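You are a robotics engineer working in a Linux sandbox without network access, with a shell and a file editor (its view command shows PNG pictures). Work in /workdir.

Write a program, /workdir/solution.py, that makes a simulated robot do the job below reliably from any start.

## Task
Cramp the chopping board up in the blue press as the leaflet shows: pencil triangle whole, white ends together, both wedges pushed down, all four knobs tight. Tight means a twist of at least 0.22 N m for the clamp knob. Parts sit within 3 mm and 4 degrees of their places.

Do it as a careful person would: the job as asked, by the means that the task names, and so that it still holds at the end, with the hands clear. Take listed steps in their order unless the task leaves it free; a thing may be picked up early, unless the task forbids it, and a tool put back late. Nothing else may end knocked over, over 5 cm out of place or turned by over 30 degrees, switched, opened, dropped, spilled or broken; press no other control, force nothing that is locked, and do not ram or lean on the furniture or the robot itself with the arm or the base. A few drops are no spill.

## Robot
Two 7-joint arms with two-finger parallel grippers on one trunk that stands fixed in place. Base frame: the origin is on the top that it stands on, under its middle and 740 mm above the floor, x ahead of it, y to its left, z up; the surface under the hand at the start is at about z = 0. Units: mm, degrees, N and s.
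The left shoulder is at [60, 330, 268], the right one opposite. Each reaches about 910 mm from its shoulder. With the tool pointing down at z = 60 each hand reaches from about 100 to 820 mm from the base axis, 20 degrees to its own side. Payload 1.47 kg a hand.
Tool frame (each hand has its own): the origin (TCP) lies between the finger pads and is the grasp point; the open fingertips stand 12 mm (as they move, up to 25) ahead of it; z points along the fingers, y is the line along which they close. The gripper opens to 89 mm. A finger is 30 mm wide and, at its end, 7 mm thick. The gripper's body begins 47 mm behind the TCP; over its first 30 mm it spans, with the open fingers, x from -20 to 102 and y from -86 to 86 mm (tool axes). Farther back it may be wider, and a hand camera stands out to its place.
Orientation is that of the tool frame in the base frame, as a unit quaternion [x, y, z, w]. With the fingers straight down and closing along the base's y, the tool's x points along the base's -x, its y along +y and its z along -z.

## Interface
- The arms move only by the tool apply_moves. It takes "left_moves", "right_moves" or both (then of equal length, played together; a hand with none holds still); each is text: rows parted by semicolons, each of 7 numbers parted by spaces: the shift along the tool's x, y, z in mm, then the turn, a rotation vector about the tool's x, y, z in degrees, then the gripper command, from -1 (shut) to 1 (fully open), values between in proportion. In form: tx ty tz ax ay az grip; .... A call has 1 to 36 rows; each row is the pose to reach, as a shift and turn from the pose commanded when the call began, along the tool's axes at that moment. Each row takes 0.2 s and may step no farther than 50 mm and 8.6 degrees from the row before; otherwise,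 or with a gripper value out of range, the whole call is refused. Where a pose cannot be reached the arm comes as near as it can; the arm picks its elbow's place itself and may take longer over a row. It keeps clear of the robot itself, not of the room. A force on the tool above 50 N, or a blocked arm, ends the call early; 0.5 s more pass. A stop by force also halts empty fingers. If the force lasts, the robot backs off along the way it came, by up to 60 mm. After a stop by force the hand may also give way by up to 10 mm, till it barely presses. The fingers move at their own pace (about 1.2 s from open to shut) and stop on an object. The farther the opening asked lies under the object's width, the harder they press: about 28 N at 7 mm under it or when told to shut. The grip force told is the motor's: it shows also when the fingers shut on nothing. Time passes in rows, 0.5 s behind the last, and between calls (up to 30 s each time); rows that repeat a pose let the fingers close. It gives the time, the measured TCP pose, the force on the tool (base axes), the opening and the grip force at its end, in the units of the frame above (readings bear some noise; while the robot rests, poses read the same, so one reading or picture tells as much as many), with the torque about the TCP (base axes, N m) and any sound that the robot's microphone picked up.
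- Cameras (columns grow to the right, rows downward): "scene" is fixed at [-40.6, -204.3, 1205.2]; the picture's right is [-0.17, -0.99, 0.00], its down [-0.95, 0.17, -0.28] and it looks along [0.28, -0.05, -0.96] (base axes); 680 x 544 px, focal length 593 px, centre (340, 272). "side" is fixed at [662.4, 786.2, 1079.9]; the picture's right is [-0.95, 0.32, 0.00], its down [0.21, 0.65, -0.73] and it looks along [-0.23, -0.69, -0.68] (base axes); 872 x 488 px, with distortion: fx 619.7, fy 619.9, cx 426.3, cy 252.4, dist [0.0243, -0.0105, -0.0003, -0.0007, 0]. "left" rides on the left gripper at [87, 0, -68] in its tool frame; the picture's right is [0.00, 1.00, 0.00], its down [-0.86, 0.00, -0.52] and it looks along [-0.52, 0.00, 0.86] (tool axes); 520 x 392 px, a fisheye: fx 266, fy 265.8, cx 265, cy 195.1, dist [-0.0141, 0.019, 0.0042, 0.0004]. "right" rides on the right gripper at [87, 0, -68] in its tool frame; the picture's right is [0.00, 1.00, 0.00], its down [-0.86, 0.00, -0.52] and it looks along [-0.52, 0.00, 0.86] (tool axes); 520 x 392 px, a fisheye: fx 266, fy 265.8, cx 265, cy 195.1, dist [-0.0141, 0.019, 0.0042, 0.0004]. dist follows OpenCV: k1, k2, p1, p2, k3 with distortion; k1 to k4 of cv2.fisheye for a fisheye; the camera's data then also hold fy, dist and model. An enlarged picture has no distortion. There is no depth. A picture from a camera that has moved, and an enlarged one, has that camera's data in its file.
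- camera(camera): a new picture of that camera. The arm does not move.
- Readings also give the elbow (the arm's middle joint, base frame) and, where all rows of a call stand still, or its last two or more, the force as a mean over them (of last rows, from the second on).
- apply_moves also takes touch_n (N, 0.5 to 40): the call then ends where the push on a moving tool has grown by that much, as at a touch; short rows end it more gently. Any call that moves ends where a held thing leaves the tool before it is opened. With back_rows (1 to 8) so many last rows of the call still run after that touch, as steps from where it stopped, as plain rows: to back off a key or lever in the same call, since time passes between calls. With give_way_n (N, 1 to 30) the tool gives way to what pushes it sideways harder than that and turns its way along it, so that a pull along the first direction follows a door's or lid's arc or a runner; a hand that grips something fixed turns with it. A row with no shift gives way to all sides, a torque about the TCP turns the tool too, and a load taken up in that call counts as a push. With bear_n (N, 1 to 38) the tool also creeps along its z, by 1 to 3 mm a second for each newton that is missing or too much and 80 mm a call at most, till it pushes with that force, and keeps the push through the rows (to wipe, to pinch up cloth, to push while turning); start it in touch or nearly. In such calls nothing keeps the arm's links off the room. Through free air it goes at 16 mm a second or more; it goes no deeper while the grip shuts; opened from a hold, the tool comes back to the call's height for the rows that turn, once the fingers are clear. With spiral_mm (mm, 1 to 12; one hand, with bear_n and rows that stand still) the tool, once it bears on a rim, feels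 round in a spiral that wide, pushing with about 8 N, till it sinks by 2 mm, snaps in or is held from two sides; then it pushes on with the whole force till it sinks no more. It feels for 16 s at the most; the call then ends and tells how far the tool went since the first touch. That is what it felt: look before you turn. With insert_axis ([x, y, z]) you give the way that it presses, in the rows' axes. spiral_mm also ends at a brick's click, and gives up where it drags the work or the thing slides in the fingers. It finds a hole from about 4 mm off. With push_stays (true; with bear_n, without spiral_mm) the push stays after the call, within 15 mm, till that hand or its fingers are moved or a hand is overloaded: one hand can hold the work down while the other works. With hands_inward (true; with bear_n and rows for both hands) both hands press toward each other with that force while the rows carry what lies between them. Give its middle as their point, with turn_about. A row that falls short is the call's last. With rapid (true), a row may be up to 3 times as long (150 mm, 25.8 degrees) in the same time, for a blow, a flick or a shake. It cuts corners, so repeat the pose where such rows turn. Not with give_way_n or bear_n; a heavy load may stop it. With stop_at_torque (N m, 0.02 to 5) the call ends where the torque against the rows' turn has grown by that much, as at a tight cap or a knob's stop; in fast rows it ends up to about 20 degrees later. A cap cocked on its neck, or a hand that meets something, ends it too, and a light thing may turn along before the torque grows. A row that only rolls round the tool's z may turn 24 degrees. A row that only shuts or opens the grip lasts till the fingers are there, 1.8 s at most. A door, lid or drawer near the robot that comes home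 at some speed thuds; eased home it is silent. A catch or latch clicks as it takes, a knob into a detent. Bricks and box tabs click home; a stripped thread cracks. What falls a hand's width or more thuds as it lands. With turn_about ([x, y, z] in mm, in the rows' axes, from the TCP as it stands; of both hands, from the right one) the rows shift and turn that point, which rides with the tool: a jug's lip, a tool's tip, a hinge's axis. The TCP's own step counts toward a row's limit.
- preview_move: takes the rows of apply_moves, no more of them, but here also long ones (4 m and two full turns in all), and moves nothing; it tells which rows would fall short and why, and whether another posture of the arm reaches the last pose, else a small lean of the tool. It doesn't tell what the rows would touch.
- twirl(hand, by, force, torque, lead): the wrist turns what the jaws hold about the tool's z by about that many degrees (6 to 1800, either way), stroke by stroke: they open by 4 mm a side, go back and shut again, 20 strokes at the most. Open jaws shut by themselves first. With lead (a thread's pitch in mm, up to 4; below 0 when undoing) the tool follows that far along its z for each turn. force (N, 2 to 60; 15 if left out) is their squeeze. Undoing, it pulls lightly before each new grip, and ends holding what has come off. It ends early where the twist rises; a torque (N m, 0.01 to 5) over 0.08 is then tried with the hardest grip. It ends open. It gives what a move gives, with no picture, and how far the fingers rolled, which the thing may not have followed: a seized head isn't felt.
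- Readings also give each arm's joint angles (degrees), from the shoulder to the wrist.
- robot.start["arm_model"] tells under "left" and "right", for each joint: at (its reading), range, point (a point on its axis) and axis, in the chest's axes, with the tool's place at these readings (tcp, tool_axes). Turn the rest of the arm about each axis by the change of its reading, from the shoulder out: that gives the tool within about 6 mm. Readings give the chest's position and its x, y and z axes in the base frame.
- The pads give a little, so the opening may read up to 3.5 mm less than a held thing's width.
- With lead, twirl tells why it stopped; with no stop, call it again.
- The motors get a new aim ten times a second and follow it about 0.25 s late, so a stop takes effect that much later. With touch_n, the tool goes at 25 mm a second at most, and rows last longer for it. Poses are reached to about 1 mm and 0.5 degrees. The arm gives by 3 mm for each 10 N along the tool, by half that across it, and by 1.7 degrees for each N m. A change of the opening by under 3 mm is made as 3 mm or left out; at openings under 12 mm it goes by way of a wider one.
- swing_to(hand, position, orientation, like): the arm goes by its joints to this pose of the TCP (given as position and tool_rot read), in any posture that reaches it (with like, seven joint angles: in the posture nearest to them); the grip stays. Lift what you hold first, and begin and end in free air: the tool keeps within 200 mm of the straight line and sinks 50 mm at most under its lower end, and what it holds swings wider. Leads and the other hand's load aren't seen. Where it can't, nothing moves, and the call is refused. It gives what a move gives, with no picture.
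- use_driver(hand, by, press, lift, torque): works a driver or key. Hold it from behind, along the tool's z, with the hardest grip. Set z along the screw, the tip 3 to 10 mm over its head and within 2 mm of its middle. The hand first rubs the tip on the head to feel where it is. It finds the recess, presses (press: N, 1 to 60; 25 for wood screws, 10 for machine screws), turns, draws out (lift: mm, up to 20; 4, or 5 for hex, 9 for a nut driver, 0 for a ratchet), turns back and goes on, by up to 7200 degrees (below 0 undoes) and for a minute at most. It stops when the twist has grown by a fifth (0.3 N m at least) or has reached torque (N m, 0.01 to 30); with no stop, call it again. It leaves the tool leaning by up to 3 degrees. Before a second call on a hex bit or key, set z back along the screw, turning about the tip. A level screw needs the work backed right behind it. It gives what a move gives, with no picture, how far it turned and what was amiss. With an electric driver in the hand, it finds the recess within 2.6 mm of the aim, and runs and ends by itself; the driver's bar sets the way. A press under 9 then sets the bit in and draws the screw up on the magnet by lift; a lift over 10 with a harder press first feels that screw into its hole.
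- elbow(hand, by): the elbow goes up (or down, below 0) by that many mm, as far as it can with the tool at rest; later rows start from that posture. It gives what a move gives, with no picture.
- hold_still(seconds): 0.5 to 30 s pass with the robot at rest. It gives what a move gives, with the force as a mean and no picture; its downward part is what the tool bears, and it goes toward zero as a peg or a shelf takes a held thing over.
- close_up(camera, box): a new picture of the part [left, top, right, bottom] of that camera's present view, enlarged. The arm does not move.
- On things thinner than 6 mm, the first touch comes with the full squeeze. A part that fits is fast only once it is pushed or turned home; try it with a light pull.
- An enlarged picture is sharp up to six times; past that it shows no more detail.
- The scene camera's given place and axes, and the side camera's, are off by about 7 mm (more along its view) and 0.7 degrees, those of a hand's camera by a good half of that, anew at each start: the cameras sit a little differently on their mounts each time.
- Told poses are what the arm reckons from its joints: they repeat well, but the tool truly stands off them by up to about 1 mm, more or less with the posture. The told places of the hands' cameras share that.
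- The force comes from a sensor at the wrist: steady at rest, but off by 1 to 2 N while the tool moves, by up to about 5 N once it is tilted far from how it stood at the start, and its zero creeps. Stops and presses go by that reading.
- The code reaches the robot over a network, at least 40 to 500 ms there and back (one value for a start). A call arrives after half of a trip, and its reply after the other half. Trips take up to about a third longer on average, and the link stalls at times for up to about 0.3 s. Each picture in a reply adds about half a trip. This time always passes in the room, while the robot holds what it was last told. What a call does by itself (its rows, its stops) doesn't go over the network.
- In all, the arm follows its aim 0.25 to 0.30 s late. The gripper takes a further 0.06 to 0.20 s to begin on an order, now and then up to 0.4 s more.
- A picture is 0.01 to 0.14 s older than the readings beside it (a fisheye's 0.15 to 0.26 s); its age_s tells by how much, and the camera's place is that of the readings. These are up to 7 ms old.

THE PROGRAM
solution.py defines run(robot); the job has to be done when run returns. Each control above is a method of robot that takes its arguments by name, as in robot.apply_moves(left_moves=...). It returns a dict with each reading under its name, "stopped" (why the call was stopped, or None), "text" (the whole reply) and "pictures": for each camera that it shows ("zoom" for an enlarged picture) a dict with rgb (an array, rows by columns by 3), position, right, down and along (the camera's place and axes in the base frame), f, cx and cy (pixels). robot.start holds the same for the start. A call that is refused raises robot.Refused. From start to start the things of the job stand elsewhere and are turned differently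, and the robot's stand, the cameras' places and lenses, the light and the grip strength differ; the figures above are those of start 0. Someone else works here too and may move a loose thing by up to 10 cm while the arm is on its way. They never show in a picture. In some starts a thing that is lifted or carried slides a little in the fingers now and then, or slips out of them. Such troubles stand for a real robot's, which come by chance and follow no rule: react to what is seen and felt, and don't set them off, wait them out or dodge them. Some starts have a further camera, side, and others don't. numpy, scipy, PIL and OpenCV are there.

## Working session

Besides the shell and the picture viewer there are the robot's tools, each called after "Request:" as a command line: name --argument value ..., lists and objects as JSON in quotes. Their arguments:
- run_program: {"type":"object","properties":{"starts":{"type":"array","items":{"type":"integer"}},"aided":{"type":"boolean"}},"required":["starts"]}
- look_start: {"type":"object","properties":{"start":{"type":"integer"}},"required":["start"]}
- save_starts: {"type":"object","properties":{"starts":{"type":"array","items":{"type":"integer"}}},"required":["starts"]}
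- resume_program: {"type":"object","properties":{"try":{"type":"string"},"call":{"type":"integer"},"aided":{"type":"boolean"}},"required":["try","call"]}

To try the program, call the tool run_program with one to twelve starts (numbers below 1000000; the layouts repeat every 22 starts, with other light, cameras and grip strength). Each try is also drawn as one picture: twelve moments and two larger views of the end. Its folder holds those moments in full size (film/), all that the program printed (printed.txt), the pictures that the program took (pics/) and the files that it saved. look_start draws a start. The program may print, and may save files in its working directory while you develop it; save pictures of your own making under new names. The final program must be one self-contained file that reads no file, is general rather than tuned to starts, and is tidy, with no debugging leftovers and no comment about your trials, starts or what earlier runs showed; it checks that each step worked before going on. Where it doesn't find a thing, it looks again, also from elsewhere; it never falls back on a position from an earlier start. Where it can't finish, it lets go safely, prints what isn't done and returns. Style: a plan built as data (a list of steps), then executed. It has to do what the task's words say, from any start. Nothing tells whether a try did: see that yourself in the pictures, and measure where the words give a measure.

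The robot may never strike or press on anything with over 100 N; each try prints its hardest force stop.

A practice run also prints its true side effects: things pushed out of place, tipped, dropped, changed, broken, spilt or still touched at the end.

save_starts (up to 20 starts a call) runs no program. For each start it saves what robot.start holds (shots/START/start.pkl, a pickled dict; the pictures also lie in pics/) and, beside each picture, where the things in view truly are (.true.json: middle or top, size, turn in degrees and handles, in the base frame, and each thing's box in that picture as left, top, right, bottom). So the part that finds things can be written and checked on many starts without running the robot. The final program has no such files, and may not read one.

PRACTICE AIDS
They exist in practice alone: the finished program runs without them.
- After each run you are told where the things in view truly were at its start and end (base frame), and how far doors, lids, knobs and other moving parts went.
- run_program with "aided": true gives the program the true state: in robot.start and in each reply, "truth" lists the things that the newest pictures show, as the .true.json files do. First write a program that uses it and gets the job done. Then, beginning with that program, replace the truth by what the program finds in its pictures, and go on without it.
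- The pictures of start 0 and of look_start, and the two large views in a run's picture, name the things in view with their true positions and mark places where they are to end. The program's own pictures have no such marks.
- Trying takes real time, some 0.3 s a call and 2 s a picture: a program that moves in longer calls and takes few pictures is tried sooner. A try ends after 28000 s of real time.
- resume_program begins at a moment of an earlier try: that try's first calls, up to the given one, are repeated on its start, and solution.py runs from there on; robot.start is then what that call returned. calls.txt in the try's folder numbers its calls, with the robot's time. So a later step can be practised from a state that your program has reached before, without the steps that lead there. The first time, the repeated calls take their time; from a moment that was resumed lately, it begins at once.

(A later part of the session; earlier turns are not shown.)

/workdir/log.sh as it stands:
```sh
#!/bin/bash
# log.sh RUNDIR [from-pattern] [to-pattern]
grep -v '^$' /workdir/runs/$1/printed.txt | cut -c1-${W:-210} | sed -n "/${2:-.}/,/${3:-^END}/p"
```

```bash
cd /workdir; W=170 ./log.sh 019_start7 | head -130
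```

```text
#391 t0 ===== 14 screw on a knob {'x': 75.0, 'y': 172.0} real0
#391 t0 >> fetch(knob)
#392   travel(right (406.9,-530.9,136.3 y-35.0 t20.0)) -> None err[ 0.6 -0.   0.3] q[ 45. -55. -74. 150. -76.  56.  58.]
#393   look(right) ->  pic1
#393   locate(right knob(454.8,-564.4,15.0 y-5.0 t0.0) -34.98) -> True knob(454.6,-565.1,15.0 y-5.0 t0.0)
#393 t810 >> pick_up(right knob(454.6,-565.1,15.0 y-5.0 t0.0) G[6.0 (454.6,-565.1,40.8 y-35.0 t0.0) o54])
    elbow {'hand': 'right', 'by': 250} [107.0, -16.8, -137.6, 129.8, -17.9, 38.9, 17.2]
#395   travel(right (454.6,-565.1,70.8 y-35.0 t0.0)) -> None err[0.5 0.1 0.3] q[ 107.  -17. -138.  130.  -18.   39.   17.]
#396   grip(right 54.00) -> None | (455.1,-564.7,70.8 y-35.0 t0.2) f[-0.3  0.  -0.4] m[ 0 -6 -1] w54.1
#397   feel(right (454.6,-565.1,40.8 y-35.0 t0.0) 5 5) -> False | (454.4,-564.8,41.0 y-35.0 t0.2) f[-0.4 -0.1 -0.4] m[ 2 -7  0] w54.1
#398   grip(right 0) -> None | (454.5,-564.8,41.2 y-35.0 t0.2) f[-0.1 -0.1 -0.1] m[ 2 -2  0] w34.3
#398   lose(knob(454.6,-565.1,15.0 y-5.0 t0.0)) -> None 
#399   fetch(knob) -> knobNone 
#401   travel(right (391.1,-96.9,148.2 y-174.8 t0.0)) -> None err[-0.3 -0.4 -0.1] q[ 149.   14. -115.  137.   16.   51. -163.]
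#402   look(right) ->  pic2
       check_hold Fit[s0.81 seen0.69 [-0.8  0.2 -0.6  0.8  0. ]]
#402   check_hold(right) -> None hold(-0.4,0.2,25.6 y0.0 t0.8)[-0.  -0.8 -0. ]
#403   travel(right (390.0,-97.3,130.6 y-174.8 t0.8)) -> None err[-0.1  0.1  0.1] q[ 148.   12. -113.  140.   15.   46. -161.]
#404   feel(right (390.0,-97.3,113.6 y-174.8 t0.8) 3 1.50) -> True | (389.6,-97.9,120.9 y-174.7 t1.1) f[-0.5  0.  -0.7] m[-12  -3  -1] w34.3 part(74.7,171.5,95.3 y-174.7 
#405   bear(right 4) -> False | (389.6,-97.9,120.9 y-174.8 t1.1) f[-3.3 -3.   3.8] m[-14  -3   0] w34.3 part(74.7,171.5,95.3 y-174.8 t0.3)
#408   feel(right (389.9,-98.3,125.6 y-115.2 t0.8) 7 1) -> True | (389.8,-98.3,119.6 y-115.3 t0.6) f[-3.5 -1.2  1.9] m[-6 20 -1] w34.3 part(74.0,171.4,94.0 y-115.3 t0.2)
#409   grip(right 44.30) -> None | (389.8,-98.3,119.5 y-115.3 t0.7) f[ 0.   0.3 -0.1] m[-5 -1  0] w44.5
#409 t848 >> run_down(right knob(390.8,-97.0,87.0 y-0.0 t0.0) 1.30)
#410   roll(right -300.41 24) -> False | (391.9,-95.6,119.3 y-174.4 t1.2) f[-0.2  0.3 -0.4] m[-3 -4 -1] w44.5
#412   feel(right (390.8,-97.0,120.2 y-174.8 t0.0) 5) -> False | (391.2,-96.3,120.4 y-175.1 t0.4) f[-0.2  0.1 -0.4] m[-2 -5  0] w44.5
#413   grip(right 0) -> None | (391.5,-97.6,120.3 y-175.2 t0.6) f[-0.6 -2.5  1.1] m[-10  -7  -1] w34.8
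#414   roll(right 300 24 stop_at_torque=0.08) -> False | (390.5,-96.5,119.1 y-115.1 t0.3) f[-2.4  0.3 -0.2] m[-1 -9 -2] w34.8
#415   grip(right 45) -> None | (390.5,-96.7,120.0 y-115.0 t0.3) f[ 0.   0.  -0.3] m[ 1 -1 -1] w44.7
#416   roll(right -300.22 24) -> False | (391.3,-96.9,119.9 y-174.4 t0.4) f[-0.1  0.2 -0.4] m[-3 -2 -1] w44.7
#418   feel(right (390.8,-97.0,119.1 y-174.8 t0.0) 5) -> False | (390.8,-97.1,119.8 y-174.7 t0.3) f[-0.2  0.2 -0.3] m[-2 -5 -1] w44.7
#419   grip(right 0) -> None | (391.2,-97.6,120.1 y-174.8 t0.3) f[-0.8 -2.7  0.8] m[ 0 -6 -1] w34.8
#420   roll(right 300 24 stop_at_torque=0.08) -> False | (390.7,-96.9,118.9 y-114.8 t0.3) f[-4.3  1.2 -0.2] m[ -7 -16   3] w34.8
#421   grip(right 45) -> None | (390.7,-96.8,118.9 y-114.8 t0.3) f[-0.3  0.2  0. ] m[-2 -6  0] w44.5
#422   roll(right -300.00 24) -> False | (390.9,-97.3,119.5 y-174.6 t0.0) f[-0.2  0.1 -0.4] m[ 0 -4 -1] w44.5
#424   feel(right (390.8,-97.0,118.1 y-174.8 t0.0) 5) -> False | (391.0,-97.5,118.7 y-175.0 t0.0) f[-0.5  0.1 -0.6] m[-1 -9 -1] w44.5
#425   grip(right 0) -> None | (391.1,-97.8,118.8 y-175.0 t0.0) f[-0.8 -1.1  0.1] m[ -7 -14   0] w34.3
#426   roll(right 300 24 stop_at_torque=0.08) -> False | (390.5,-97.0,117.8 y-114.7 t0.1) f[ 0.2  1.4 -0.5] m[ 4 -9  2] w34.3
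#427   grip(right 45) -> None | (391.1,-97.7,118.4 y-114.9 t0.2) f[-0.3  0.  -0.4] m[ 0 -6 -1] w44.5
#428   roll(right -299.96 24) -> False | (390.7,-97.8,118.1 y-174.7 t0.0) f[-0.3  0.  -0.5] m[ 0 -5 -1] w44.5
#430   feel(right (390.8,-97.0,117.0 y-174.8 t0.0) 5) -> False | (391.0,-96.8,116.6 y-175.0 t0.0) f[-0.1  0.1 -0.6] m[-2 -2  0] w44.5
#431   grip(right 0) -> None | (391.3,-97.6,117.2 y-175.0 t0.1) f[-0.2 -2.3  0.3] m[-8 -4 -2] w34.8
#432   roll(right 300 24 stop_at_torque=0.08) -> False | (390.6,-96.4,116.0 y-115.0 t0.3) f[-1.5  0.7 -0.7] m[-3 -3  3] w34.8
#433   grip(right 45) -> None | (391.6,-96.6,116.9 y-115.0 t0.3) f[-0.2  0.  -0.4] m[ 0 -4 -1] w44.7
#434   roll(right -300.15 24) -> False | (390.8,-96.9,117.1 y-174.3 t0.1) f[-0.4  0.8 -0.5] m[-9 -6  0] w44.7
#436   feel(right (390.8,-97.0,116.0 y-174.8 t0.0) 5) -> False | (391.1,-96.3,116.4 y-175.1 t0.2) f[-0.3  0.2 -0.4] m[-1 -7 -1] w44.7
#437   grip(right 0) -> None | (391.9,-97.5,117.0 y-175.2 t0.3) f[-1.5 -2.5  1.8] m[-8 -8  0] w34.8
#438   roll(right 285.12 24 stop_at_torque=0.08) -> False | (390.1,-96.1,115.6 y-100.0 t0.2) f[-4.3  1.2 -0.2] m[ 1 -8  0] w34.8
#439   grip(right 45) -> None | (391.2,-96.5,116.8 y-100.0 t0.2) f[-0.3 -0.1 -0.2] m[ 2 -6 -1] w44.5
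#439   run_down(right knob(390.8,-97.0,87.0 y-0.0 t0.0) 1.30) -> False 
#440 t921 ===== 15 screw on a knob {'x': 75.0, 'y': -172.0} real142
#440 t921 >> fetch(knob)
#441   travel(right (300.9,-674.0,360.0 y-55.0 t0.0)) -> None err[-2.9  0.7  0.9] q[  80.   15. -142.  107.    9.   85.   -8.]
    swing_to {'hand': 'right', 'position': [300.90210326743943, -674.0438586013765, 360.0], 'orientation': [0.8870108331782217, -0.4617486132350339, -2.827394806045067e-1
#443   travel(right (461.0,-178.5,136.3 y13.1 t20.0)) -> None err[-1.3 -0.2 -1.1] q[-12. -12.  36. 152.  11.  18.   1.]
#444   look(right) ->  pic3
#444   locate(right knob(518.0,-165.3,15.0 y-1.9 t0.0) 13.06) -> True knob(518.1,-164.1,15.0 y-1.9 t0.0)
#444 t934 >> pick_up(right knob(518.1,-164.1,15.0 y-1.9 t0.0) G[6.0 (518.1,-164.1,40.8 y13.1 t0.0) o54])
#445   travel(right (518.1,-164.1,70.8 y13.1 t0.0)) -> None err[ 0.2 -0.6 -0.5] q[-16.  21.  36. 124. -19.  41.  20.]
#446   grip(right 54.00) -> None | (518.3,-164.7,70.5 y13.1 t0.2) f[-0.2  0.  -0.5] m[ 1 -4  0] w53.6
#447   feel(right (518.1,-164.1,40.8 y13.1 t0.0) 5 5) -> False | (518.3,-163.8,40.7 y13.1 t0.2) f[-0.3  0.2 -0.3] m[-2 -6  0] w53.6
#448   grip(right 0) -> None | (518.2,-163.7,40.8 y13.1 t0.2) f[-0.4  0.1 -0.1] m[ 0 -7  0] w34.8
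#448   lose(knob(518.1,-164.1,15.0 y-1.9 t0.0)) -> None 
#449   fetch(knob) -> knobNone 
#450   travel(right (390.4,-440.8,147.8 y131.4 t0.0)) -> None err[0.2 0.8 1.5] q[ -37.  -18.   18.  148.    7.   50. -155.]
#451   look(right) ->  pic4
       check_hold Fit[s0.82 seen0.71 [-0.5  0.2 -0.7  0.6 -0. ]]
#451   check_hold(right) -> None hold(-0.7,0.2,25.1 y-0.0 t0.6)[-0.  -0.6  0. ]
#452   travel(right (389.8,-440.4,130.1 y131.4 t0.6)) -> None err[ 0.  -0.8 -0.3] q[ -36.  -16.   18.  151.    6.   44. -155.]
#453   feel(right (389.8,-440.4,113.1 y131.4 t0.6) 3 1.50) -> True | (389.4,-441.0,120.2 y131.5 t0.8) f[-0.7 -0.2 -0.3] m[-3 -7 -3] w34.8 part(74.7,-172.7,95.1 y131.5 t0.
#454   bear(right 4) -> False | (389.5,-441.0,120.2 y131.3 t0.8) f[-3.8 -1.8  4.5] m[-1 -1  0] w34.8 part(74.8,-172.7,95.1 y131.4 t0.2)
#457   feel(right (389.0,-442.2,125.1 y-168.9 t0.5) 7 1) -> True | (389.0,-442.2,119.1 y-169.0 t0.5) f[-0.2 -3.  -0.3] m[-3  2 -1] w34.8 part(74.3,-172.9,94.0 y-168.9 t0.
#458   grip(right 44.80) -> None | (389.6,-440.3,119.3 y-168.5 t0.5) f[-0.4  0.  -0.4] m[ 0 -7  0] w44.7
#458 t966 >> run_down(right knob(390.6,-441.0,87.0 y-0.0 t0.0) 1.30)
#459   roll(right -300.02 24) -> False | (389.9,-440.1,119.5 y131.6 t0.4) f[-0.3  0.2 -0.4] m[-2 -6  0] w44.7
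#461   feel(right (390.6,-441.0,120.2 y131.4 t0.0) 5) -> False | (391.0,-440.4,120.5 y131.3 t0.3) f[-0.5  0.2 -0.4] m[-2 -9  0] w44.7
#462   grip(right 0) -> None | (389.8,-441.5,120.8 y131.2 t0.3) f[-2.8 -1.9  1. ] m[-8 -3 -3] w34.8
#463   roll(right 300 24 stop_at_torque=0.08) -> False | (389.5,-441.9,119.7 y-168.9 t0.3) f[-3.1 -5.  -0.3] m[ 0 -8  2] w34.8
#464   grip(right 45) -> None | (389.5,-442.0,119.7 y-169.2 t0.3) f[-0.3  0.1 -0.3] m[ 0 -5  0] w44.5
#465   roll(right -300.44 24) -> False | (390.5,-440.1,120.2 y132.0 t0.2) f[-0.6 -0.1 -0.3] m[  1 -10   0] w44.5
#467   feel(right (390.6,-441.0,119.1 y131.4 t0.0) 5) -> False | (390.4,-440.2,119.1 y131.3 t0.1) f[-0.2  0.3 -0.3] m[-4 -4  0] w44.5
#468   grip(right 0) -> None | (389.4,-441.1,119.2 y131.3 t0.3) f[-2.7 -1.3  1.1] m[-9 -4 -1] w34.3
#469   roll(right 300 24 stop_at_torque=0.08) -> False | (389.1,-442.2,118.2 y-168.9 t0.2) f[-2.6 -3.6 -0.1] m[-5 -7  3] w34.3
#470   grip(right 45) -> None | (389.1,-442.3,118.1 y-169.2 t0.2) f[-0.3  0.  -0.1] m[ 1 -7  0] w44.5
#471   roll(right -300.38 24) -> False | (390.0,-440.7,119.0 y132.0 t0.3) f[-0.3  0.4  0. ] m[-5 -5  0] w44.5
#473   feel(right (390.6,-441.0,118.1 y131.4 t0.0) 5) -> False | (390.3,-441.1,118.7 y131.3 t0.4) f[-0.4 -0.2 -0.3] m[ 4 -8  0] w44.5
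#474   grip(right 0) -> None | (389.9,-441.5,118.8 y131.3 t0.5) f[-2.6 -0.4  2.7] m[ 0 -2 -1] w34.8
#475   roll(right 300 24 stop_at_torque=0.08) -> False | (389.7,-442.0,117.8 y-169.2 t0.3) f[-1.4 -3.2  0.3] m[ -6 -10   3] w34.8
#476   grip(right 45) -> None | (391.0,-441.0,118.6 y-168.7 t0.3) f[-0.4 -0.2 -0.1] m[ 4 -8  0] w44.7
#477   roll(right -300.21 24) -> False | (390.3,-441.1,118.1 y131.8 t0.3) f[-0.4  0.  -0.3] m[ 2 -7  1] w44.7
#479   feel(right (390.6,-441.0,117.0 y131.4 t0.0) 5) -> False | (390.6,-440.9,117.6 y131.2 t0.2) f[-0.3  0.2 -0.4] m[-2 -6  0] w44.7
#480   grip(right 0) -> None | (390.1,-441.8,117.8 y131.0 t0.1) f[-2.7 -2.9  0.6] m[-11  -1   0] w34.8
#481   roll(right 300 24 stop_at_torque=0.08) -> False | (389.9,-442.0,116.9 y-168.6 t0.2) f[-2.8 -2.4  0. ] m[ 4 -9  0] w34.8
#482   grip(right 45) -> None | (391.0,-441.6,117.6 y-168.6 t0.2) f[-0.4  0.4 -0.1] m[-5 -8  0] w44.5
#483   roll(right -300.00 24) -> False | (391.0,-440.6,117.0 y131.5 t0.1) f[-0.3  0.   0. ] m[ 2 -6  0] w44.5
#485   feel(right (390.6,-441.0,116.0 y131.4 t0.0) 5) -> False | (390.4,-441.3,115.6 y131.4 t0.0) f[-0.2  0.  -0.5] m[ 1 -5  0] w44.5
#486   grip(right 0) -> None | (389.9,-441.8,115.8 y131.4 t0.0) f[-2.  -1.8  0.6] m[-2 -1  1] w34.8
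#487   roll(right 285.12 24 stop_at_torque=0.08) -> False | (389.8,-442.0,114.8 y-153.8 t0.1) f[-0.1 -3.7 -0.1] m[ 3 -6  1] w34.8
#488   grip(right 45) -> None | (390.5,-441.1,116.0 y-153.8 t0.1) f[-0.7  0.  -0.1] m[  1 -11  -1] w44.5
#488   run_down(right knob(390.6,-441.0,87.0 y-0.0 t0.0) 1.30) -> False 
#489 t1036 ===== 16 screw on a knob {'x': -75.0, 'y': 172.0} real278
#489 t1036 >> fetch(knob)
#490   travel(right (489.3,-601.1,136.3 y-31.2 t20.0)) -> None err[-0.1 -0.2  0.1] q[-57.   5.  25. 136.  -4.  20.   2.]
#491   look(right) ->  pic5
#491   locate(right knob(539.4,-631.3,15.0 y-1.2 t0.0) -31.16) -> True knob(539.3,-632.6,15.0 y-1.2 t0.0)
#491 t1040 >> pick_up(right knob(539.3,-632.6,15.0 y-1.2 t0.0) G[6.0 (539.3,-632.6,40.8 y-31.2 t0.0) o54])
#492   travel(right (539.3,-632.6,70.8 y-31.2 t0.0)) -> None err[-0.3  0.4 -0.4] q[-52.  31.  23. 104. -16.  47.   9.]
#493   grip(right 54.00) -> None | (539.0,-632.1,70.5 y-31.0 t0.3) f[-0.3  0.3 -0.2] m[-4 -7  0] w54.3
#494   feel(right (539.3,-632.6,40.8 y-31.2 t0.0) 5 5) -> False | (539.6,-633.1,40.5 y-31.0 t0.5) f[-0.5  0.  -0.1] m[ 1 -9  0] w54.3
#495   grip(right 0) -> None | (539.6,-633.1,40.7 y-31.0 t0.5) f[-0.5  0.2  0.1] m[-1 -8  1] w34.8
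#495   lose(knob(539.3,-632.6,15.0 y-1.2 t0.0)) -> None 
#496   fetch(knob) -> knobNone 
#498   travel(right (240.4,-97.0,147.7 y-157.8 t0.0)) -> None err[-0.5 -0.4  1.1] q[  15.  -36.   37.  157.   26.   56. -171.]
#499   look(right) ->  pic6
       check_hold Fit[s0.79 seen0.70 [-1.2  0.1 -1.1  1.2 -0. ]]
#499   check_hold(right) -> None hold(-1.5,0.1,24.6 y-0.0 t1.2)[-0.  -1.2  0. ]
#500   travel(right (239.0,-97.7,129.6 y-157.8 t1.2)) -> None err[-0.1 -0.3 -0.5] q[  22.  -32.   32.  160.   21.   49. -166.]
#501   feel(right (239.0,-97.7,112.6 y-157.8 t1.2) 3 1.50) -> True | (239.0,-98.3,120.3 y-157.9 t1.1) f[-0.7  0.1  0.1] m[-1 -6 -1] w34.8 part(-75.0,171.4,95.7 y-157.8 t0
#502   bear(right 4) -> False | (239.1,-98.3,120.3 y-157.9 t1.2) f[-2.1 -3.7  3.8] m[-3 -2  0] w34.8 part(-74.9,171.4,95.7 y-157.8 t0.1)
#505   feel(right (239.9,-99.0,124.9 y-97.9 t1.2) 7 1) -> True | (239.9,-99.1,118.9 y-97.9 t1.3) f[ 0.2  0.3 -0.2] m[-2  1  1] w34.8 part(-75.9,171.8,94.4 y-97.8 t0.3)
#506   grip(right 44.80) -> None | (239.9,-99.1,118.8 y-97.9 t1.3) f[ 0.   0.5 -0.2] m[-6  0  1] w44.5
#506 t1076 >> run_down(right knob(240.8,-96.9,87.0 y-0.0 t0.0) 1.30)
#507   roll(right -299.94 24) -> False | (240.0,-99.5,118.5 y-158.0 t1.2) f[-0.3  0.3 -0.1] m[-3 -5  0] w44.5
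#509   feel(right (240.8,-96.9,120.2 y-157.8 t0.0) 5) -> False | (240.9,-96.7,120.1 y-157.9 t0.1) f[-0.2  0.2 -0.3] m[-3 -3  0] w44.5
#510   grip(right 0) -> None | (241.5,-97.2,120.3 y-158.0 t0.0) f[ 1.1 -2.4  0.8] m[-6 -3  1] w34.3
#511   roll(right 300 24 stop_at_torque=0.08) -> False | (240.2,-96.7,119.1 y-97.5 t0.3) f[-1.9  1.5  0. ] m[6 1 0] w34.3
#512   grip(right 45) -> None | (240.5,-96.3,120.3 y-97.5 t0.0) f[0.  0.1 0.1] m[ 0 -2  1] w45.2
#513   roll(right -299.86 24) -> False | (240.5,-96.9,120.3 y-157.6 t0.2) f[-0.2  0.1 -0.3] m[-1 -4  0] w45.2
#515   feel(right (240.8,-96.9,119.1 y-157.8 t0.0) 5) -> False | (240.8,-95.9,119.0 y-157.9 t0.4) f[-0.4  0.4 -0.4] m[-4 -7  0] w45.2
#516   grip(right 0) -> None | (241.4,-97.2,119.4 y-158.0 t0.5) f[ 1.2 -3.2  1.4] m[-11  -7   0] w34.8
#517   roll(right 300 24 stop_at_torque=0.08) -> False | (240.2,-96.8,118.0 y-98.0 t0.3) f[-1.8  0.9 -0.3] m[-3  1  2] w34.8
```

View /workdir/runs/019_start7/film.png

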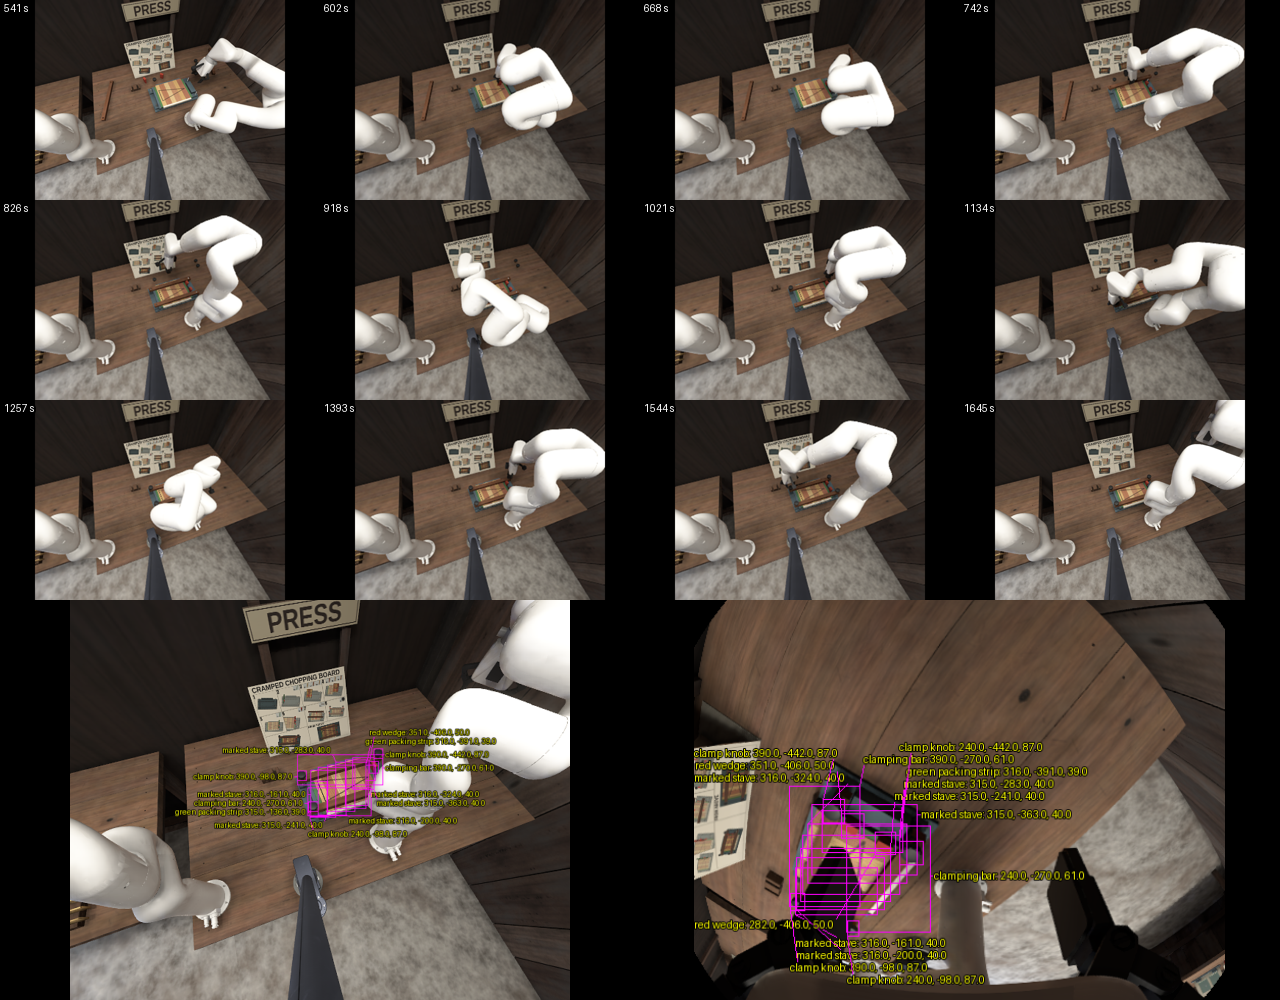

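```bash
cd /workdir; W=150 ./log.sh 019_start7 "===== 18" | grep -v 'travel\|grip(right 45)\|feel(' | sed 's/-> [A-Za-z]* |//' | head -170
```

```text
#587 t1261 ===== 18 tighten a knob {'x': 75.0, 'y': 172.0} real546
#587 t1261 >> run_down(right knob(390.8,-97.0,87.0 y-0.0 t0.0) -3)
#593   grip(right 0)  (390.4,-97.7,115.4 y-174.6 t0.1) f[-0.6 -2.5  1.2] m[ -5 -11  -2] w34.8
#594   roll(right 300 9 stop_at_torque=0.08)  (390.3,-97.4,114.4 y-115.0 t0.1) f[-0.6 -3.5  0.4] m[-17  -2   4] w34.8
#596   roll(right -299.84 24)  (390.3,-96.9,115.9 y-174.5 t0.3) f[-0.5  0.3  0. ] m[-2 -9  0] w44.7
#599   grip(right 0)  (390.8,-97.7,114.0 y-174.8 t0.1) f[-0.4 -2.7  1. ] m[-3 -4 -1] w34.8
#600   roll(right 300 9 stop_at_torque=0.08)  (389.8,-98.2,113.5 y57.4 t0.4) f[-0.6 -0.3  0.2] m[-8 -4 -5] w34.8 STOP:stopped in row 16 (righ
#600   run_down(right knob(390.8,-97.0,87.0 y-0.0 t0.0) -3) -> True 
#601   roll(right 4 2)  (389.7,-98.2,113.5 y53.6 t0.2) f[-0.7  0.   0.2] m[ -3 -10  14] w34.8
#602   roll(right 4 2)  (389.7,-98.2,113.5 y49.5 t0.3) f[-0.7 -0.1  0.2] m[ 1 -9 12] w34.8
#603   roll(right 4 2)  (389.7,-98.1,113.5 y45.8 t0.4) f[-0.8  0.1  0.3] m[-2 -9 13] w34.8
#604   roll(right 4 2)  (389.6,-98.1,113.5 y41.9 t0.3) f[-0.5  0.1  0.1] m[-1 -8 22] w34.8
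#605   roll(right 4 2)  (389.6,-98.0,113.5 y37.9 t0.3) f[-0.3  0.4  0.1] m[ -6 -14  29] w34.8
#606   roll(right 4 2)  (389.6,-98.0,113.5 y34.2 t0.2) f[-0.1  0.1  0.5] m[ 0 -2 32] w34.8
#608 t1315 ===== 19 tighten a knob {'x': 75.0, 'y': -172.0} real630
#608 t1315 >> run_down(right knob(390.6,-441.0,87.0 y-0.0 t0.0) -3)
#612   grip(right 0)  (389.8,-441.6,115.4 y131.3 t0.1) f[-2.3 -1.5  1.1] m[-4 -3 -3] w34.3
#613   roll(right 300 9 stop_at_torque=0.08)  (389.8,-441.6,115.4 y128.0 t0.1) f[-0.9 -0.5  0.3] m[ 0 -9 -3] w34.3 STOP:stopped in row 2 (rig
#613   run_down(right knob(390.6,-441.0,87.0 y-0.0 t0.0) -3) -> True 
#614   roll(right 4 2)  (389.9,-441.6,115.4 y124.2 t0.1) f[-0.5 -0.1  0.1] m[ 0 -8  9] w34.3
#615   roll(right 4 2)  (389.9,-441.6,115.3 y120.2 t0.2) f[-0.3 -0.1  0.3] m[ 1 -7  6] w34.3
#616   roll(right 4 2)  (389.9,-441.6,115.3 y115.9 t0.1) f[-0.3 -0.3  0.2] m[ 3 -6  6] w34.3
#617   roll(right 4 2)  (389.9,-441.6,115.3 y112.0 t0.2) f[-0.3 -0.1  0.5] m[ 2 -7  7] w34.3
#618   roll(right 4 2)  (390.0,-441.6,115.3 y108.0 t0.1) f[-0.6  0.2  0.5] m[ -1 -12   6] w34.3
#619   roll(right 4 2)  (390.0,-441.5,115.3 y104.2 t0.1) f[-0.5  0.   0.2] m[ 1 -9  7] w34.3
#620   roll(right 4 2)  (390.0,-441.5,115.3 y100.1 t0.2) f[-0.1  0.   0.2] m[ 1 -3  6] w34.3
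#621   roll(right 4 2)  (390.0,-441.5,115.3 y95.9 t0.2) f[-0.4  0.3  0.3] m[-3 -8  6] w34.3
#622   roll(right 4 2)  (390.1,-441.5,115.3 y92.3 t0.2) f[-0.3 -0.4  0.4] m[ 6 -9  8] w34.3
#623   roll(right 4 2)  (390.1,-441.5,115.2 y88.2 t0.2) f[0.  0.  0.3] m[ 2 -4  6] w34.3
#624   roll(right 4 2)  (390.1,-441.5,115.2 y84.2 t0.1) f[-0.3 -0.2  0.2] m[ 2 -7  7] w34.3
#625   roll(right 4 2)  (390.1,-441.5,115.2 y80.0 t0.2) f[-0.3 -0.2  0. ] m[ 3 -8  6] w34.3
#626   roll(right 4 2)  (390.2,-441.5,115.2 y76.4 t0.2) f[-0.4  0.1  0.2] m[-1 -8  5] w34.3
#627   roll(right 4 2)  (390.2,-441.6,115.2 y72.2 t0.1) f[-0.4 -0.2  0.2] m[  2 -10   6] w34.3
#628   roll(right 4 2)  (390.2,-441.6,115.2 y68.0 t0.1) f[-0.5 -0.2  0.1] m[ 2 -9  7] w34.3
#629   roll(right 4 2)  (390.2,-441.6,115.2 y64.2 t0.1) f[-0.6 -0.4  0.3] m[  4 -11   8] w34.3
#630   roll(right 4 2)  (390.3,-441.6,115.1 y60.1 t0.1) f[-0.3  0.   0.4] m[ 0 -7  8] w34.3
#631   roll(right 4 2)  (390.3,-441.6,115.1 y55.9 t0.1) f[-0.6 -0.1  0.3] m[  4 -12   7] w34.3
#632   roll(right 4 2)  (390.3,-441.6,115.1 y52.2 t0.1) f[-0.8 -0.2  0.1] m[  2 -13  11] w34.3
#633   roll(right 4 2)  (390.3,-441.6,115.1 y48.2 t0.1) f[-0.3 -0.3  0.1] m[ 1 -7  8] w34.3
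#634   roll(right 4 2)  (390.3,-441.6,115.1 y44.2 t0.1) f[-0.2 -0.1  0. ] m[ 2 -6  8] w34.3
#635   roll(right 4 2)  (390.3,-441.7,115.1 y40.1 t0.1) f[ 2.4 -0.6  0. ] m[-1 -3  9] w34.3
#636   roll(right 4 2)  (390.3,-441.7,115.1 y36.0 t0.2) f[ 2.6 -0.9  0. ] m[-2 -1  9] w34.3
#637   roll(right 4 2)  (390.3,-441.7,115.0 y32.2 t0.2) f[ 2.4 -1.5 -0.1] m[ 3  0 12] w34.3
#638   roll(right 4 2)  (390.5,-441.8,115.0 y28.2 t0.1) f[ 1.6 -1.3  0.1] m[ 2 -7 11] w34.3
#639   roll(right 4 2)  (390.4,-441.9,115.0 y24.2 t0.2) f[ 2.7 -1.3  0. ] m[ 4 -1  9] w34.3
#640   roll(right 4 2)  (390.4,-441.9,115.0 y20.0 t0.3) f[ 2.4 -1.3 -0.1] m[ 1 -5  9] w34.3
#641   roll(right 4 2)  (390.5,-441.9,115.0 y16.2 t0.1) f[ 2.1 -1.4  0.2] m[ -8 -25  12] w34.3
#642   roll(right 4 2)  (390.5,-441.9,115.0 y12.0 t0.2) f[ 2.7 -1.6  0.2] m[ 5 -6 12] w34.3
#643   roll(right 4 2)  (390.5,-442.0,115.0 y8.3 t0.1) f[ 2.9 -1.2  0.2] m[ -5 -22  14] w34.3
#644   roll(right 4 2)  (390.5,-442.0,114.9 y4.2 t0.2) f[ 2.6 -0.9 -0.2] m[-3 -7 11] w34.3
#645   roll(right 4 2)  (390.5,-442.0,114.9 y0.2 t0.2) f[ 2.7 -1.3  0. ] m[ 0 -5 11] w34.3
#646   roll(right 4 2)  (390.5,-442.0,114.9 y-3.7 t0.2) f[ 2.4 -1.2  0.2] m[  0 -11  12] w34.3
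#647   roll(right 4 2)  (390.5,-442.0,114.9 y-7.7 t0.2) f[ 3.7 -1.3  0.2] m[ -2 -13  12] w34.3
#648   roll(right 4 2)  (390.5,-442.1,114.9 y-11.7 t0.2) f[ 3.8 -1.5  0. ] m[  0 -11  13] w34.3
#649   roll(right 4 2)  (390.5,-442.1,114.9 y-15.6 t0.2) f[ 3.6 -1.9  0.1] m[-2 -9 13] w34.3
#650   roll(right 4 2)  (390.5,-442.1,114.9 y-19.6 t0.2) f[ 3.7 -1.7  0.3] m[ -4 -10  12] w34.3
#651   roll(right 4 2)  (390.4,-442.1,114.9 y-23.5 t0.3) f[ 3.8 -1.6  0.1] m[ -2 -10  15] w34.3
#652   roll(right 4 2)  (390.4,-442.1,114.8 y-27.5 t0.3) f[ 4.  -1.7  0.2] m[ 2 -8 13] w34.3
#653   roll(right 4 2)  (390.4,-442.1,114.8 y-31.5 t0.3) f[ 4.  -2.1  0.1] m[ 0 -7 14] w34.3
#654   roll(right 4 2)  (390.4,-442.1,114.8 y-35.9 t0.4) f[ 4.1 -1.9  0.1] m[-22   4  15] w34.3
#655   roll(right 4 2)  (390.4,-442.1,114.8 y-39.9 t0.3) f[ 3.5 -1.6 -0.1] m[-2 -8 14] w34.3
#656   roll(right 4 2)  (390.4,-442.2,114.8 y-43.8 t0.3) f[ 4.4 -1.5  0.1] m[-25   6  15] w34.3
#657   roll(right 4 2)  (390.4,-442.2,114.8 y-47.6 t0.3) f[ 4.4 -1.4  0. ] m[-31   7  15] w34.3
#658   roll(right 4 2)  (390.4,-442.2,114.8 y-51.4 t0.2) f[ 4.4 -1.9  0.2] m[-24   8  15] w34.3
#659   roll(right 4 2)  (390.4,-442.2,114.7 y-55.9 t0.3) f[ 4.6 -1.   0.5] m[-6 -6 18] w34.3
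#660   roll(right 4 2)  (390.4,-442.2,114.7 y-59.7 t0.3) f[ 4.6 -1.7  0.3] m[-2 -4 20] w34.3
#661   roll(right 4 2)  (390.4,-442.3,114.7 y-63.5 t0.2) f[ 5.4 -2.4  0.3] m[-23   7  21] w34.3
#662   roll(right 4 2)  (390.4,-442.3,114.7 y-67.8 t0.4) f[ 3.8 -2.1  0. ] m[  3 -19  15] w34.3
#663   roll(right 4 2)  (390.3,-442.3,114.7 y-71.6 t0.2) f[ 3.2 -3.4  0.4] m[ -9 -27  14] w34.3
#664   roll(right 4 2)  (390.3,-442.3,114.7 y-75.5 t0.2) f[ 1.3 -3.1  0.2] m[ -2 -19  16] w34.3
#665   roll(right 4 2)  (390.3,-442.3,114.7 y-79.8 t0.2) f[ 0.6 -3.6  0.1] m[ -3 -10  21] w34.3
#666   roll(right 4 2)  (390.2,-442.3,114.7 y-83.7 t0.3) f[ 4.1 -4.2 -0.3] m[-5 12 20] w34.3
#667   roll(right 4 2)  (390.2,-442.2,114.7 y-87.7 t0.3) f[-0.9 -2.4  0.1] m[ -9 -48  14] w34.3
#668   roll(right 4 2)  (390.2,-442.3,114.7 y-91.9 t0.2) f[ 2.6 -3.5  0.4] m[-6 21 23] w34.3
#669   roll(right 4 2)  (390.1,-442.2,114.7 y-95.9 t0.3) f[ 3.2 -4.6  0. ] m[-4 -6 22] w34.8
#670   roll(right 4 2)  (390.1,-442.2,114.8 y-99.7 t0.1) f[ 3.5 -4.5 -0.2] m[-3 -5 21] w34.8
#671   roll(right 4 2)  (390.1,-442.2,114.8 y-103.6 t0.3) f[ 1.8 -0.6 -0.1] m[10 27 19] w34.8
#672   roll(right 4 2)  (390.0,-442.3,114.8 y-107.8 t0.3) f[-1.6 -2.4  0.2] m[ -9 -33  23] w34.8
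#673   roll(right 4 2)  (390.0,-442.2,114.9 y-111.8 t0.2) f[ 2.  -4.7 -0.2] m[ 3  1 21] w34.8
#675 t1396 ===== 20 tighten a knob {'x': -75.0, 'y': 172.0} real910
#675 t1396 >> run_down(right knob(240.8,-96.9,87.0 y-0.0 t0.0) -3)
#681   grip(right 0)  (240.9,-97.2,115.0 y-158.2 t0.2) f[ 0.9 -2.6  1.6] m[ -8 -13   0] w34.3
#682   roll(right 300 9 stop_at_torque=0.08)  (240.3,-96.9,113.8 y-97.7 t0.1) f[-3.3 -0.6  0. ] m[ 6 30 -3] w34.3
#684   roll(right -300.14 24)  (240.4,-96.4,114.5 y-157.7 t0.2) f[-0.4  0.   0.1] m[ 1 -8  1] w45.2
#687   grip(right 0)  (241.1,-97.2,114.0 y-157.6 t0.5) f[ 0.5 -1.3  0.2] m[-4 -8  0] w34.8
#688   roll(right 300 9 stop_at_torque=0.08)  (239.5,-99.2,113.7 y71.4 t0.4) f[-1.1 -0.5  0. ] m[  0 -12  -7] w34.8 STOP:stopped in row 17 (r
#688   run_down(right knob(240.8,-96.9,87.0 y-0.0 t0.0) -3) -> True 
#689   roll(right 4 2)  (239.5,-99.1,113.7 y68.1 t0.4) f[-0.2 -0.3  0. ] m[ 0 -5  9] w34.8
#690   roll(right 4 2)  (239.4,-99.1,113.7 y64.0 t0.4) f[-0.9  0.7 -0.2] m[-5 -5 11] w34.8
#691   roll(right 4 2)  (239.3,-99.0,113.7 y60.2 t0.4) f[-0.2  0.2 -0.2] m[-3 -4 16] w34.8
#692   roll(right 4 2)  (239.2,-99.0,113.7 y56.2 t0.4) f[-0.7 -0.8  1.1] m[ -2 -14  32] w34.8
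#694 t1447 ===== 21 tighten a knob {'x': -75.0, 'y': -172.0} real989
#694 t1447 >> run_down(right knob(240.6,-440.9,87.0 y-0.0 t0.0) -3)
#698   grip(right 0)  (240.2,-441.8,115.0 y118.5 t0.3) f[-3.5 -1.5  1.2] m[1 1 0] w34.8
#699   roll(right 300 9 stop_at_torque=0.08)  (240.4,-441.7,114.9 y97.9 t0.4) f[-1.3  0.5  1.1] m[ -7 -22   3] w34.8 STOP:stopped in row 3 (r
#699   run_down(right knob(240.6,-440.9,87.0 y-0.0 t0.0) -3) -> True 
#700   roll(right 4 2)  (240.3,-441.8,114.8 y94.1 t0.3) f[0.2 0.3 0.2] m[-4  0  8] w34.8
#701   roll(right 4 2)  (240.4,-441.7,114.8 y90.3 t0.3) f[-0.9  1.1  1.2] m[ -9 -10   7] w34.8
#702   roll(right 4 2)  (240.4,-441.7,114.7 y86.3 t0.3) f[-2.2  0.4  0.7] m[  5 -35  -6] w34.8
#703   roll(right 4 2)  (240.4,-441.7,114.7 y82.0 t0.2) f[0.7 0.  0.3] m[2 8 8] w34.8
#704   roll(right 4 2)  (240.5,-441.6,114.7 y78.3 t0.5) f[-0.4  0.1  1.1] m[-4 -9  7] w34.8
#705   roll(right 4 2)  (240.6,-441.6,114.7 y74.2 t0.3) f[-1.5  1.8  1.2] m[ -2 -37   0] w34.8
#706   roll(right 4 2)  (240.6,-441.6,114.6 y70.3 t0.5) f[-1.1 -0.3  0. ] m[  0 -18  -6] w34.8
#707   roll(right 4 2)  (240.6,-441.6,114.6 y66.2 t0.4) f[ 1.6 -1.3  0.3] m[ 9 20  9] w34.8
#708   roll(right 4 2)  (240.7,-441.6,114.5 y62.1 t0.4) f[-1.3  0.  -0.3] m[ -2 -19  -3] w34.8
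#709   roll(right 4 2)  (240.7,-441.6,114.5 y58.2 t0.3) f[-1.7  2.2  1.9] m[-13 -29   8] w34.8
#710   roll(right 4 2)  (240.7,-441.6,114.5 y54.0 t0.2) f[ 0.9 -0.3 -0.1] m[2 4 9] w34.8
#711   roll(right 4 2)  (240.7,-441.5,114.2 y50.2 t0.3) f[ 0.5 -1.9 -0.1] m[10  9  3] w34.8
#712   roll(right 4 2)  (240.6,-441.6,114.2 y46.4 t0.3) f[ 0.5 -1.1 -0.4] m[ 7  3 10] w34.8
#713   roll(right 4 2)  (240.7,-441.6,114.1 y42.2 t0.1) f[ 0.4 -1.7  0.2] m[  4 -11   0] w34.8
#714   roll(right 4 2)  (240.7,-441.7,114.1 y37.9 t0.1) f[ 0.8 -1.5 -0.1] m[ 7 -1 -3] w34.8
#715   roll(right 4 2)  (240.7,-441.7,114.1 y34.0 t0.1) f[-0.6  0.6 -0.1] m[-16 -21  -1] w34.3
#716   roll(right 4 2)  (240.7,-441.7,114.1 y30.4 t0.2) f[ 0.8 -1.1 -0.2] m[ -3 -19   3] w34.3
#717   roll(right 4 2)  (240.8,-441.7,114.1 y26.3 t0.3) f[ 0.5 -1.  -0.2] m[ -2 -10   6] w34.3
#718   roll(right 4 2)  (240.8,-441.8,114.1 y22.3 t0.3) f[ 1.  -1.  -0.3] m[ 4 -8  7] w34.3
#719   roll(right 4 2)  (240.8,-441.8,114.1 y18.1 t0.2) f[ 0.7 -1.  -0.8] m[-2 -9  7] w34.3
#720   roll(right 4 2)  (240.8,-441.9,114.1 y14.1 t0.2) f[ 1.  -0.5 -0.7] m[-1 -8  6] w34.3
#721   roll(right 4 2)  (240.8,-441.9,114.1 y10.6 t0.2) f[ 3.6 -2.1 -2.6] m[ 9 -4 11] w34.3
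#722   roll(right 4 2)  (240.8,-441.9,114.1 y6.4 t0.1) f[ 4.4 -1.1 -2. ] m[-3 -6  8] w34.3
#723   roll(right 4 2)  (240.8,-442.0,114.1 y2.2 t0.2) f[ 3.7 -2.  -1.7] m[  6 -14   8] w34.3
#724   roll(right 4 2)  (240.8,-442.0,114.1 y-1.8 t0.1) f[ 4.3 -1.8 -1.8] m[ 0 -2  9] w34.3
#725   roll(right 4 2)  (240.7,-441.8,114.1 y-5.6 t0.1) f[ 4.4 -1.  -2.3] m[ -7 -27  11] w34.3
#726   roll(right 4 2)  (240.7,-441.8,114.1 y-9.8 t0.2) f[ 3.3 -2.  -2. ] m[ -1 -23   8] w34.3
#727   roll(right 4 2)  (240.7,-441.8,114.1 y-13.6 t0.2) f[ 4.  -1.3 -2.3] m[ -1 -30  12] w34.3
#728   roll(right 4 2)  (240.7,-441.9,114.1 y-17.8 t0.2) f[ 2.8 -1.8 -1.9] m[ -5 -26  10] w34.3
#729   roll(right 4 2)  (240.7,-441.9,114.1 y-21.8 t0.0) f[ 3.4 -1.5 -1.5] m[  4 -25  10] w34.3
#730   roll(right 4 2)  (240.6,-441.9,114.1 y-25.8 t0.1) f[ 2.9 -1.9 -1.8] m[ -3 -23  11] w34.3
#731   roll(right 4 2)  (240.7,-442.0,114.1 y-29.8 t0.2) f[ 3.  -6.4 -5.2] m[ -2 -28   8] w34.3
#732   roll(right 4 2)  (240.5,-441.9,114.1 y-33.7 t0.1) f[ 3.5 -6.  -4.9] m[-9 -9 13] w34.3
#733   roll(right 4 2)  (240.6,-442.0,114.1 y-37.7 t0.1) f[ 2.2 -6.9 -5. ] m[ -1 -33  12] w34.3
#734   roll(right 4 2)  (240.5,-442.0,114.1 y-41.7 t0.2) f[ 3.  -6.4 -4.9] m[-10 -12  12] w34.3
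#735   roll(right 4 2)  (240.5,-442.0,114.1 y-45.6 t0.2) f[ 2.5 -6.7 -4.8] m[ -5 -27  14] w34.3
#736   roll(right 4 2)  (240.5,-442.0,114.1 y-49.7 t0.2) f[ 2.3 -6.6 -5. ] m[ -7 -34  15] w34.3
#737   roll(right 4 2)  (240.4,-442.1,114.1 y-53.5 t0.3) f[ 2.3 -6.3 -4.8] m[-10 -34  13] w34.3
#738   roll(right 4 2)  (240.4,-442.1,114.0 y-57.5 t0.1) f[-0.8 -5.5 -3.3] m[ -7 -34  13] w34.3
#739   roll(right 4 2)  (240.4,-442.1,114.1 y-61.6 t0.3) f[-1.  -6.2 -3.3] m[  2 -24  17] w34.3
#740   roll(right 4 2)  (240.4,-442.0,114.1 y-65.6 t0.3) f[ 0.2 -6.1 -3.3] m[-4  1 10] w34.3
#741   roll(right 4 2)  (240.4,-442.0,114.2 y-69.6 t0.6) f[-1.4 -5.9 -3. ] m[-12 -35  13] w34.3
#742   roll(right 4 2)  (240.3,-442.0,114.2 y-73.7 t0.6) f[ 1.4 -4.7 -3.4] m[-11   3  18] w34.3
#743   roll(right 4 2)  (240.3,-442.0,114.4 y-77.7 t0.5) f[-1.3 -6.1 -1.1] m[-3  5  6] w34.8
#744   roll(right 4 2)  (240.2,-442.0,114.6 y-81.7 t0.5) f[-2.4 -4.2 -0.5] m[-20 -35  18] w34.8
#745   roll(right 4 2)  (240.2,-442.4,115.0 y-85.5 t0.5) f[ 0.3 -5.3 -1.9] m[-2 17 14] w34.8
#746   roll(right 4 2)  (240.2,-442.4,115.2 y-89.6 t0.3) f[-3.  -4.8  0. ] m[-15 -38  14] w34.8
#747   roll(right 4 2)  (240.3,-442.3,115.5 y-93.5 t0.7) f[-2.  -5.1 -0.5] m[ -4 -25   6] w34.8
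#748   roll(right 4 2)  (240.3,-441.9,115.6 y-97.5 t0.5) f[-0.7 -4.1  0. ] m[-6 -4 18] w34.8
#749   roll(right 4 2)  (240.2,-441.9,115.6 y-101.4 t0.5) f[-0.7 -4.7  0. ] m[-10  -3  16] w34.8
#750   roll(right 4 2)  (240.3,-441.9,115.7 y-105.6 t0.4) f[ 0.6 -4.3 -0.4] m[12 19 20] w34.8
#751   roll(right 4 2)  (240.2,-441.9,115.7 y-109.4 t0.6) f[ 2.9 -1.  -0.6] m[15 19 15] w34.8
#752   roll(right 4 2)  (240.3,-441.9,115.7 y-113.6 t0.4) f[-4.3  0.7  0.2] m[-15 -32  12] w34.8
#753   roll(right 4 2)  (240.2,-441.9,115.8 y-117.3 t0.6) f[-4.3  0.5  0.2] m[-19 -33  13] w34.8
#754   roll(right 4 2)  (240.2,-441.9,115.8 y-121.6 t0.5) f[-5.3 -3.6  0.3] m[-29 -37  15] w34.8
#755   roll(right 4 2)  (240.2,-441.9,115.9 y-125.4 t0.6) f[-2.8  0.8  0. ] m[-28 -43  13] w34.8
#756   roll(right 4 2)  (240.1,-441.8,115.9 y-129.4 t0.6) f[ 1.  -5.7  0. ] m[13 19  7] w34.8
#757   roll(right 4 2)  (240.2,-441.9,116.0 y-133.6 t0.5) f[-3.5  0.6  0. ] m[-28 -37  14] w34.8
#758   roll(right 4 2)  (240.2,-441.9,116.1 y-137.5 t0.6) f[-5.  -3.3  0.1] m[-37 -27  18] w34.8
#759   roll(right 4 2)  (240.1,-442.1,116.2 y-141.7 t0.6) f[-2.5  1.3  0.1] m[-18 -29  23] w34.8
#761 t1531 ===== 22 tighten a knob {'x': 75.0, 'y': 172.0} real1333
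#761 t1531 >> run_down(right knob(390.8,-97.0,87.0 y-0.0 t0.0) -3)
#767   grip(right 0)  (390.9,-97.7,113.0 y-174.8 t0.2) f[-1.5 -2.7  1.1] m[25 -3  5] w34.8
#768   roll(right 300 9 stop_at_torque=0.08)  (391.3,-97.6,113.0 y-176.2 t0.0) f[ 0.  -0.2  0.1] m[ -3 -12 -43] w34.8 STOP:stopped in row 2 (
#768   run_down(right knob(390.8,-97.0,87.0 y-0.0 t0.0) -3) -> True 
#770 t1554 ===== 23 tighten a knob {'x': 75.0, 'y': -172.0} real1360
#770 t1554 >> run_down(right knob(390.6,-441.0,87.0 y-0.0 t0.0) -3)
#774   grip(right 0)  (390.3,-441.6,115.0 y131.3 t0.5) f[-2.9 -1.9  1.3] m[-3 -5  7] w34.8
#775   roll(right 300 9 stop_at_torque=0.08)  (390.3,-441.7,115.0 y127.7 t0.4) f[-1.3 -0.5  1. ] m[-10  19 -16] w34.8 STOP:stopped in row 2 (
#775   run_down(right knob(390.6,-441.0,87.0 y-0.0 t0.0) -3) -> True 
#776   roll(right 4 2)  (390.3,-441.6,114.9 y124.2 t0.5) f[-2.6 -0.6  2.4] m[4 8 3] w34.8
#777   roll(right 4 2)  (390.4,-441.6,114.9 y120.3 t0.6) f[ 0.3 -0.3  0.4] m[-12  24  19] w34.8
#778   roll(right 4 2)  (390.4,-441.6,114.8 y116.4 t0.7) f[-2.2 -0.5  2.1] m[-1 14  1] w34.8
#779   roll(right 4 2)  (390.4,-441.6,114.8 y112.2 t0.7) f[-1.9 -0.2  2.7] m[-1 20  3] w34.8
```

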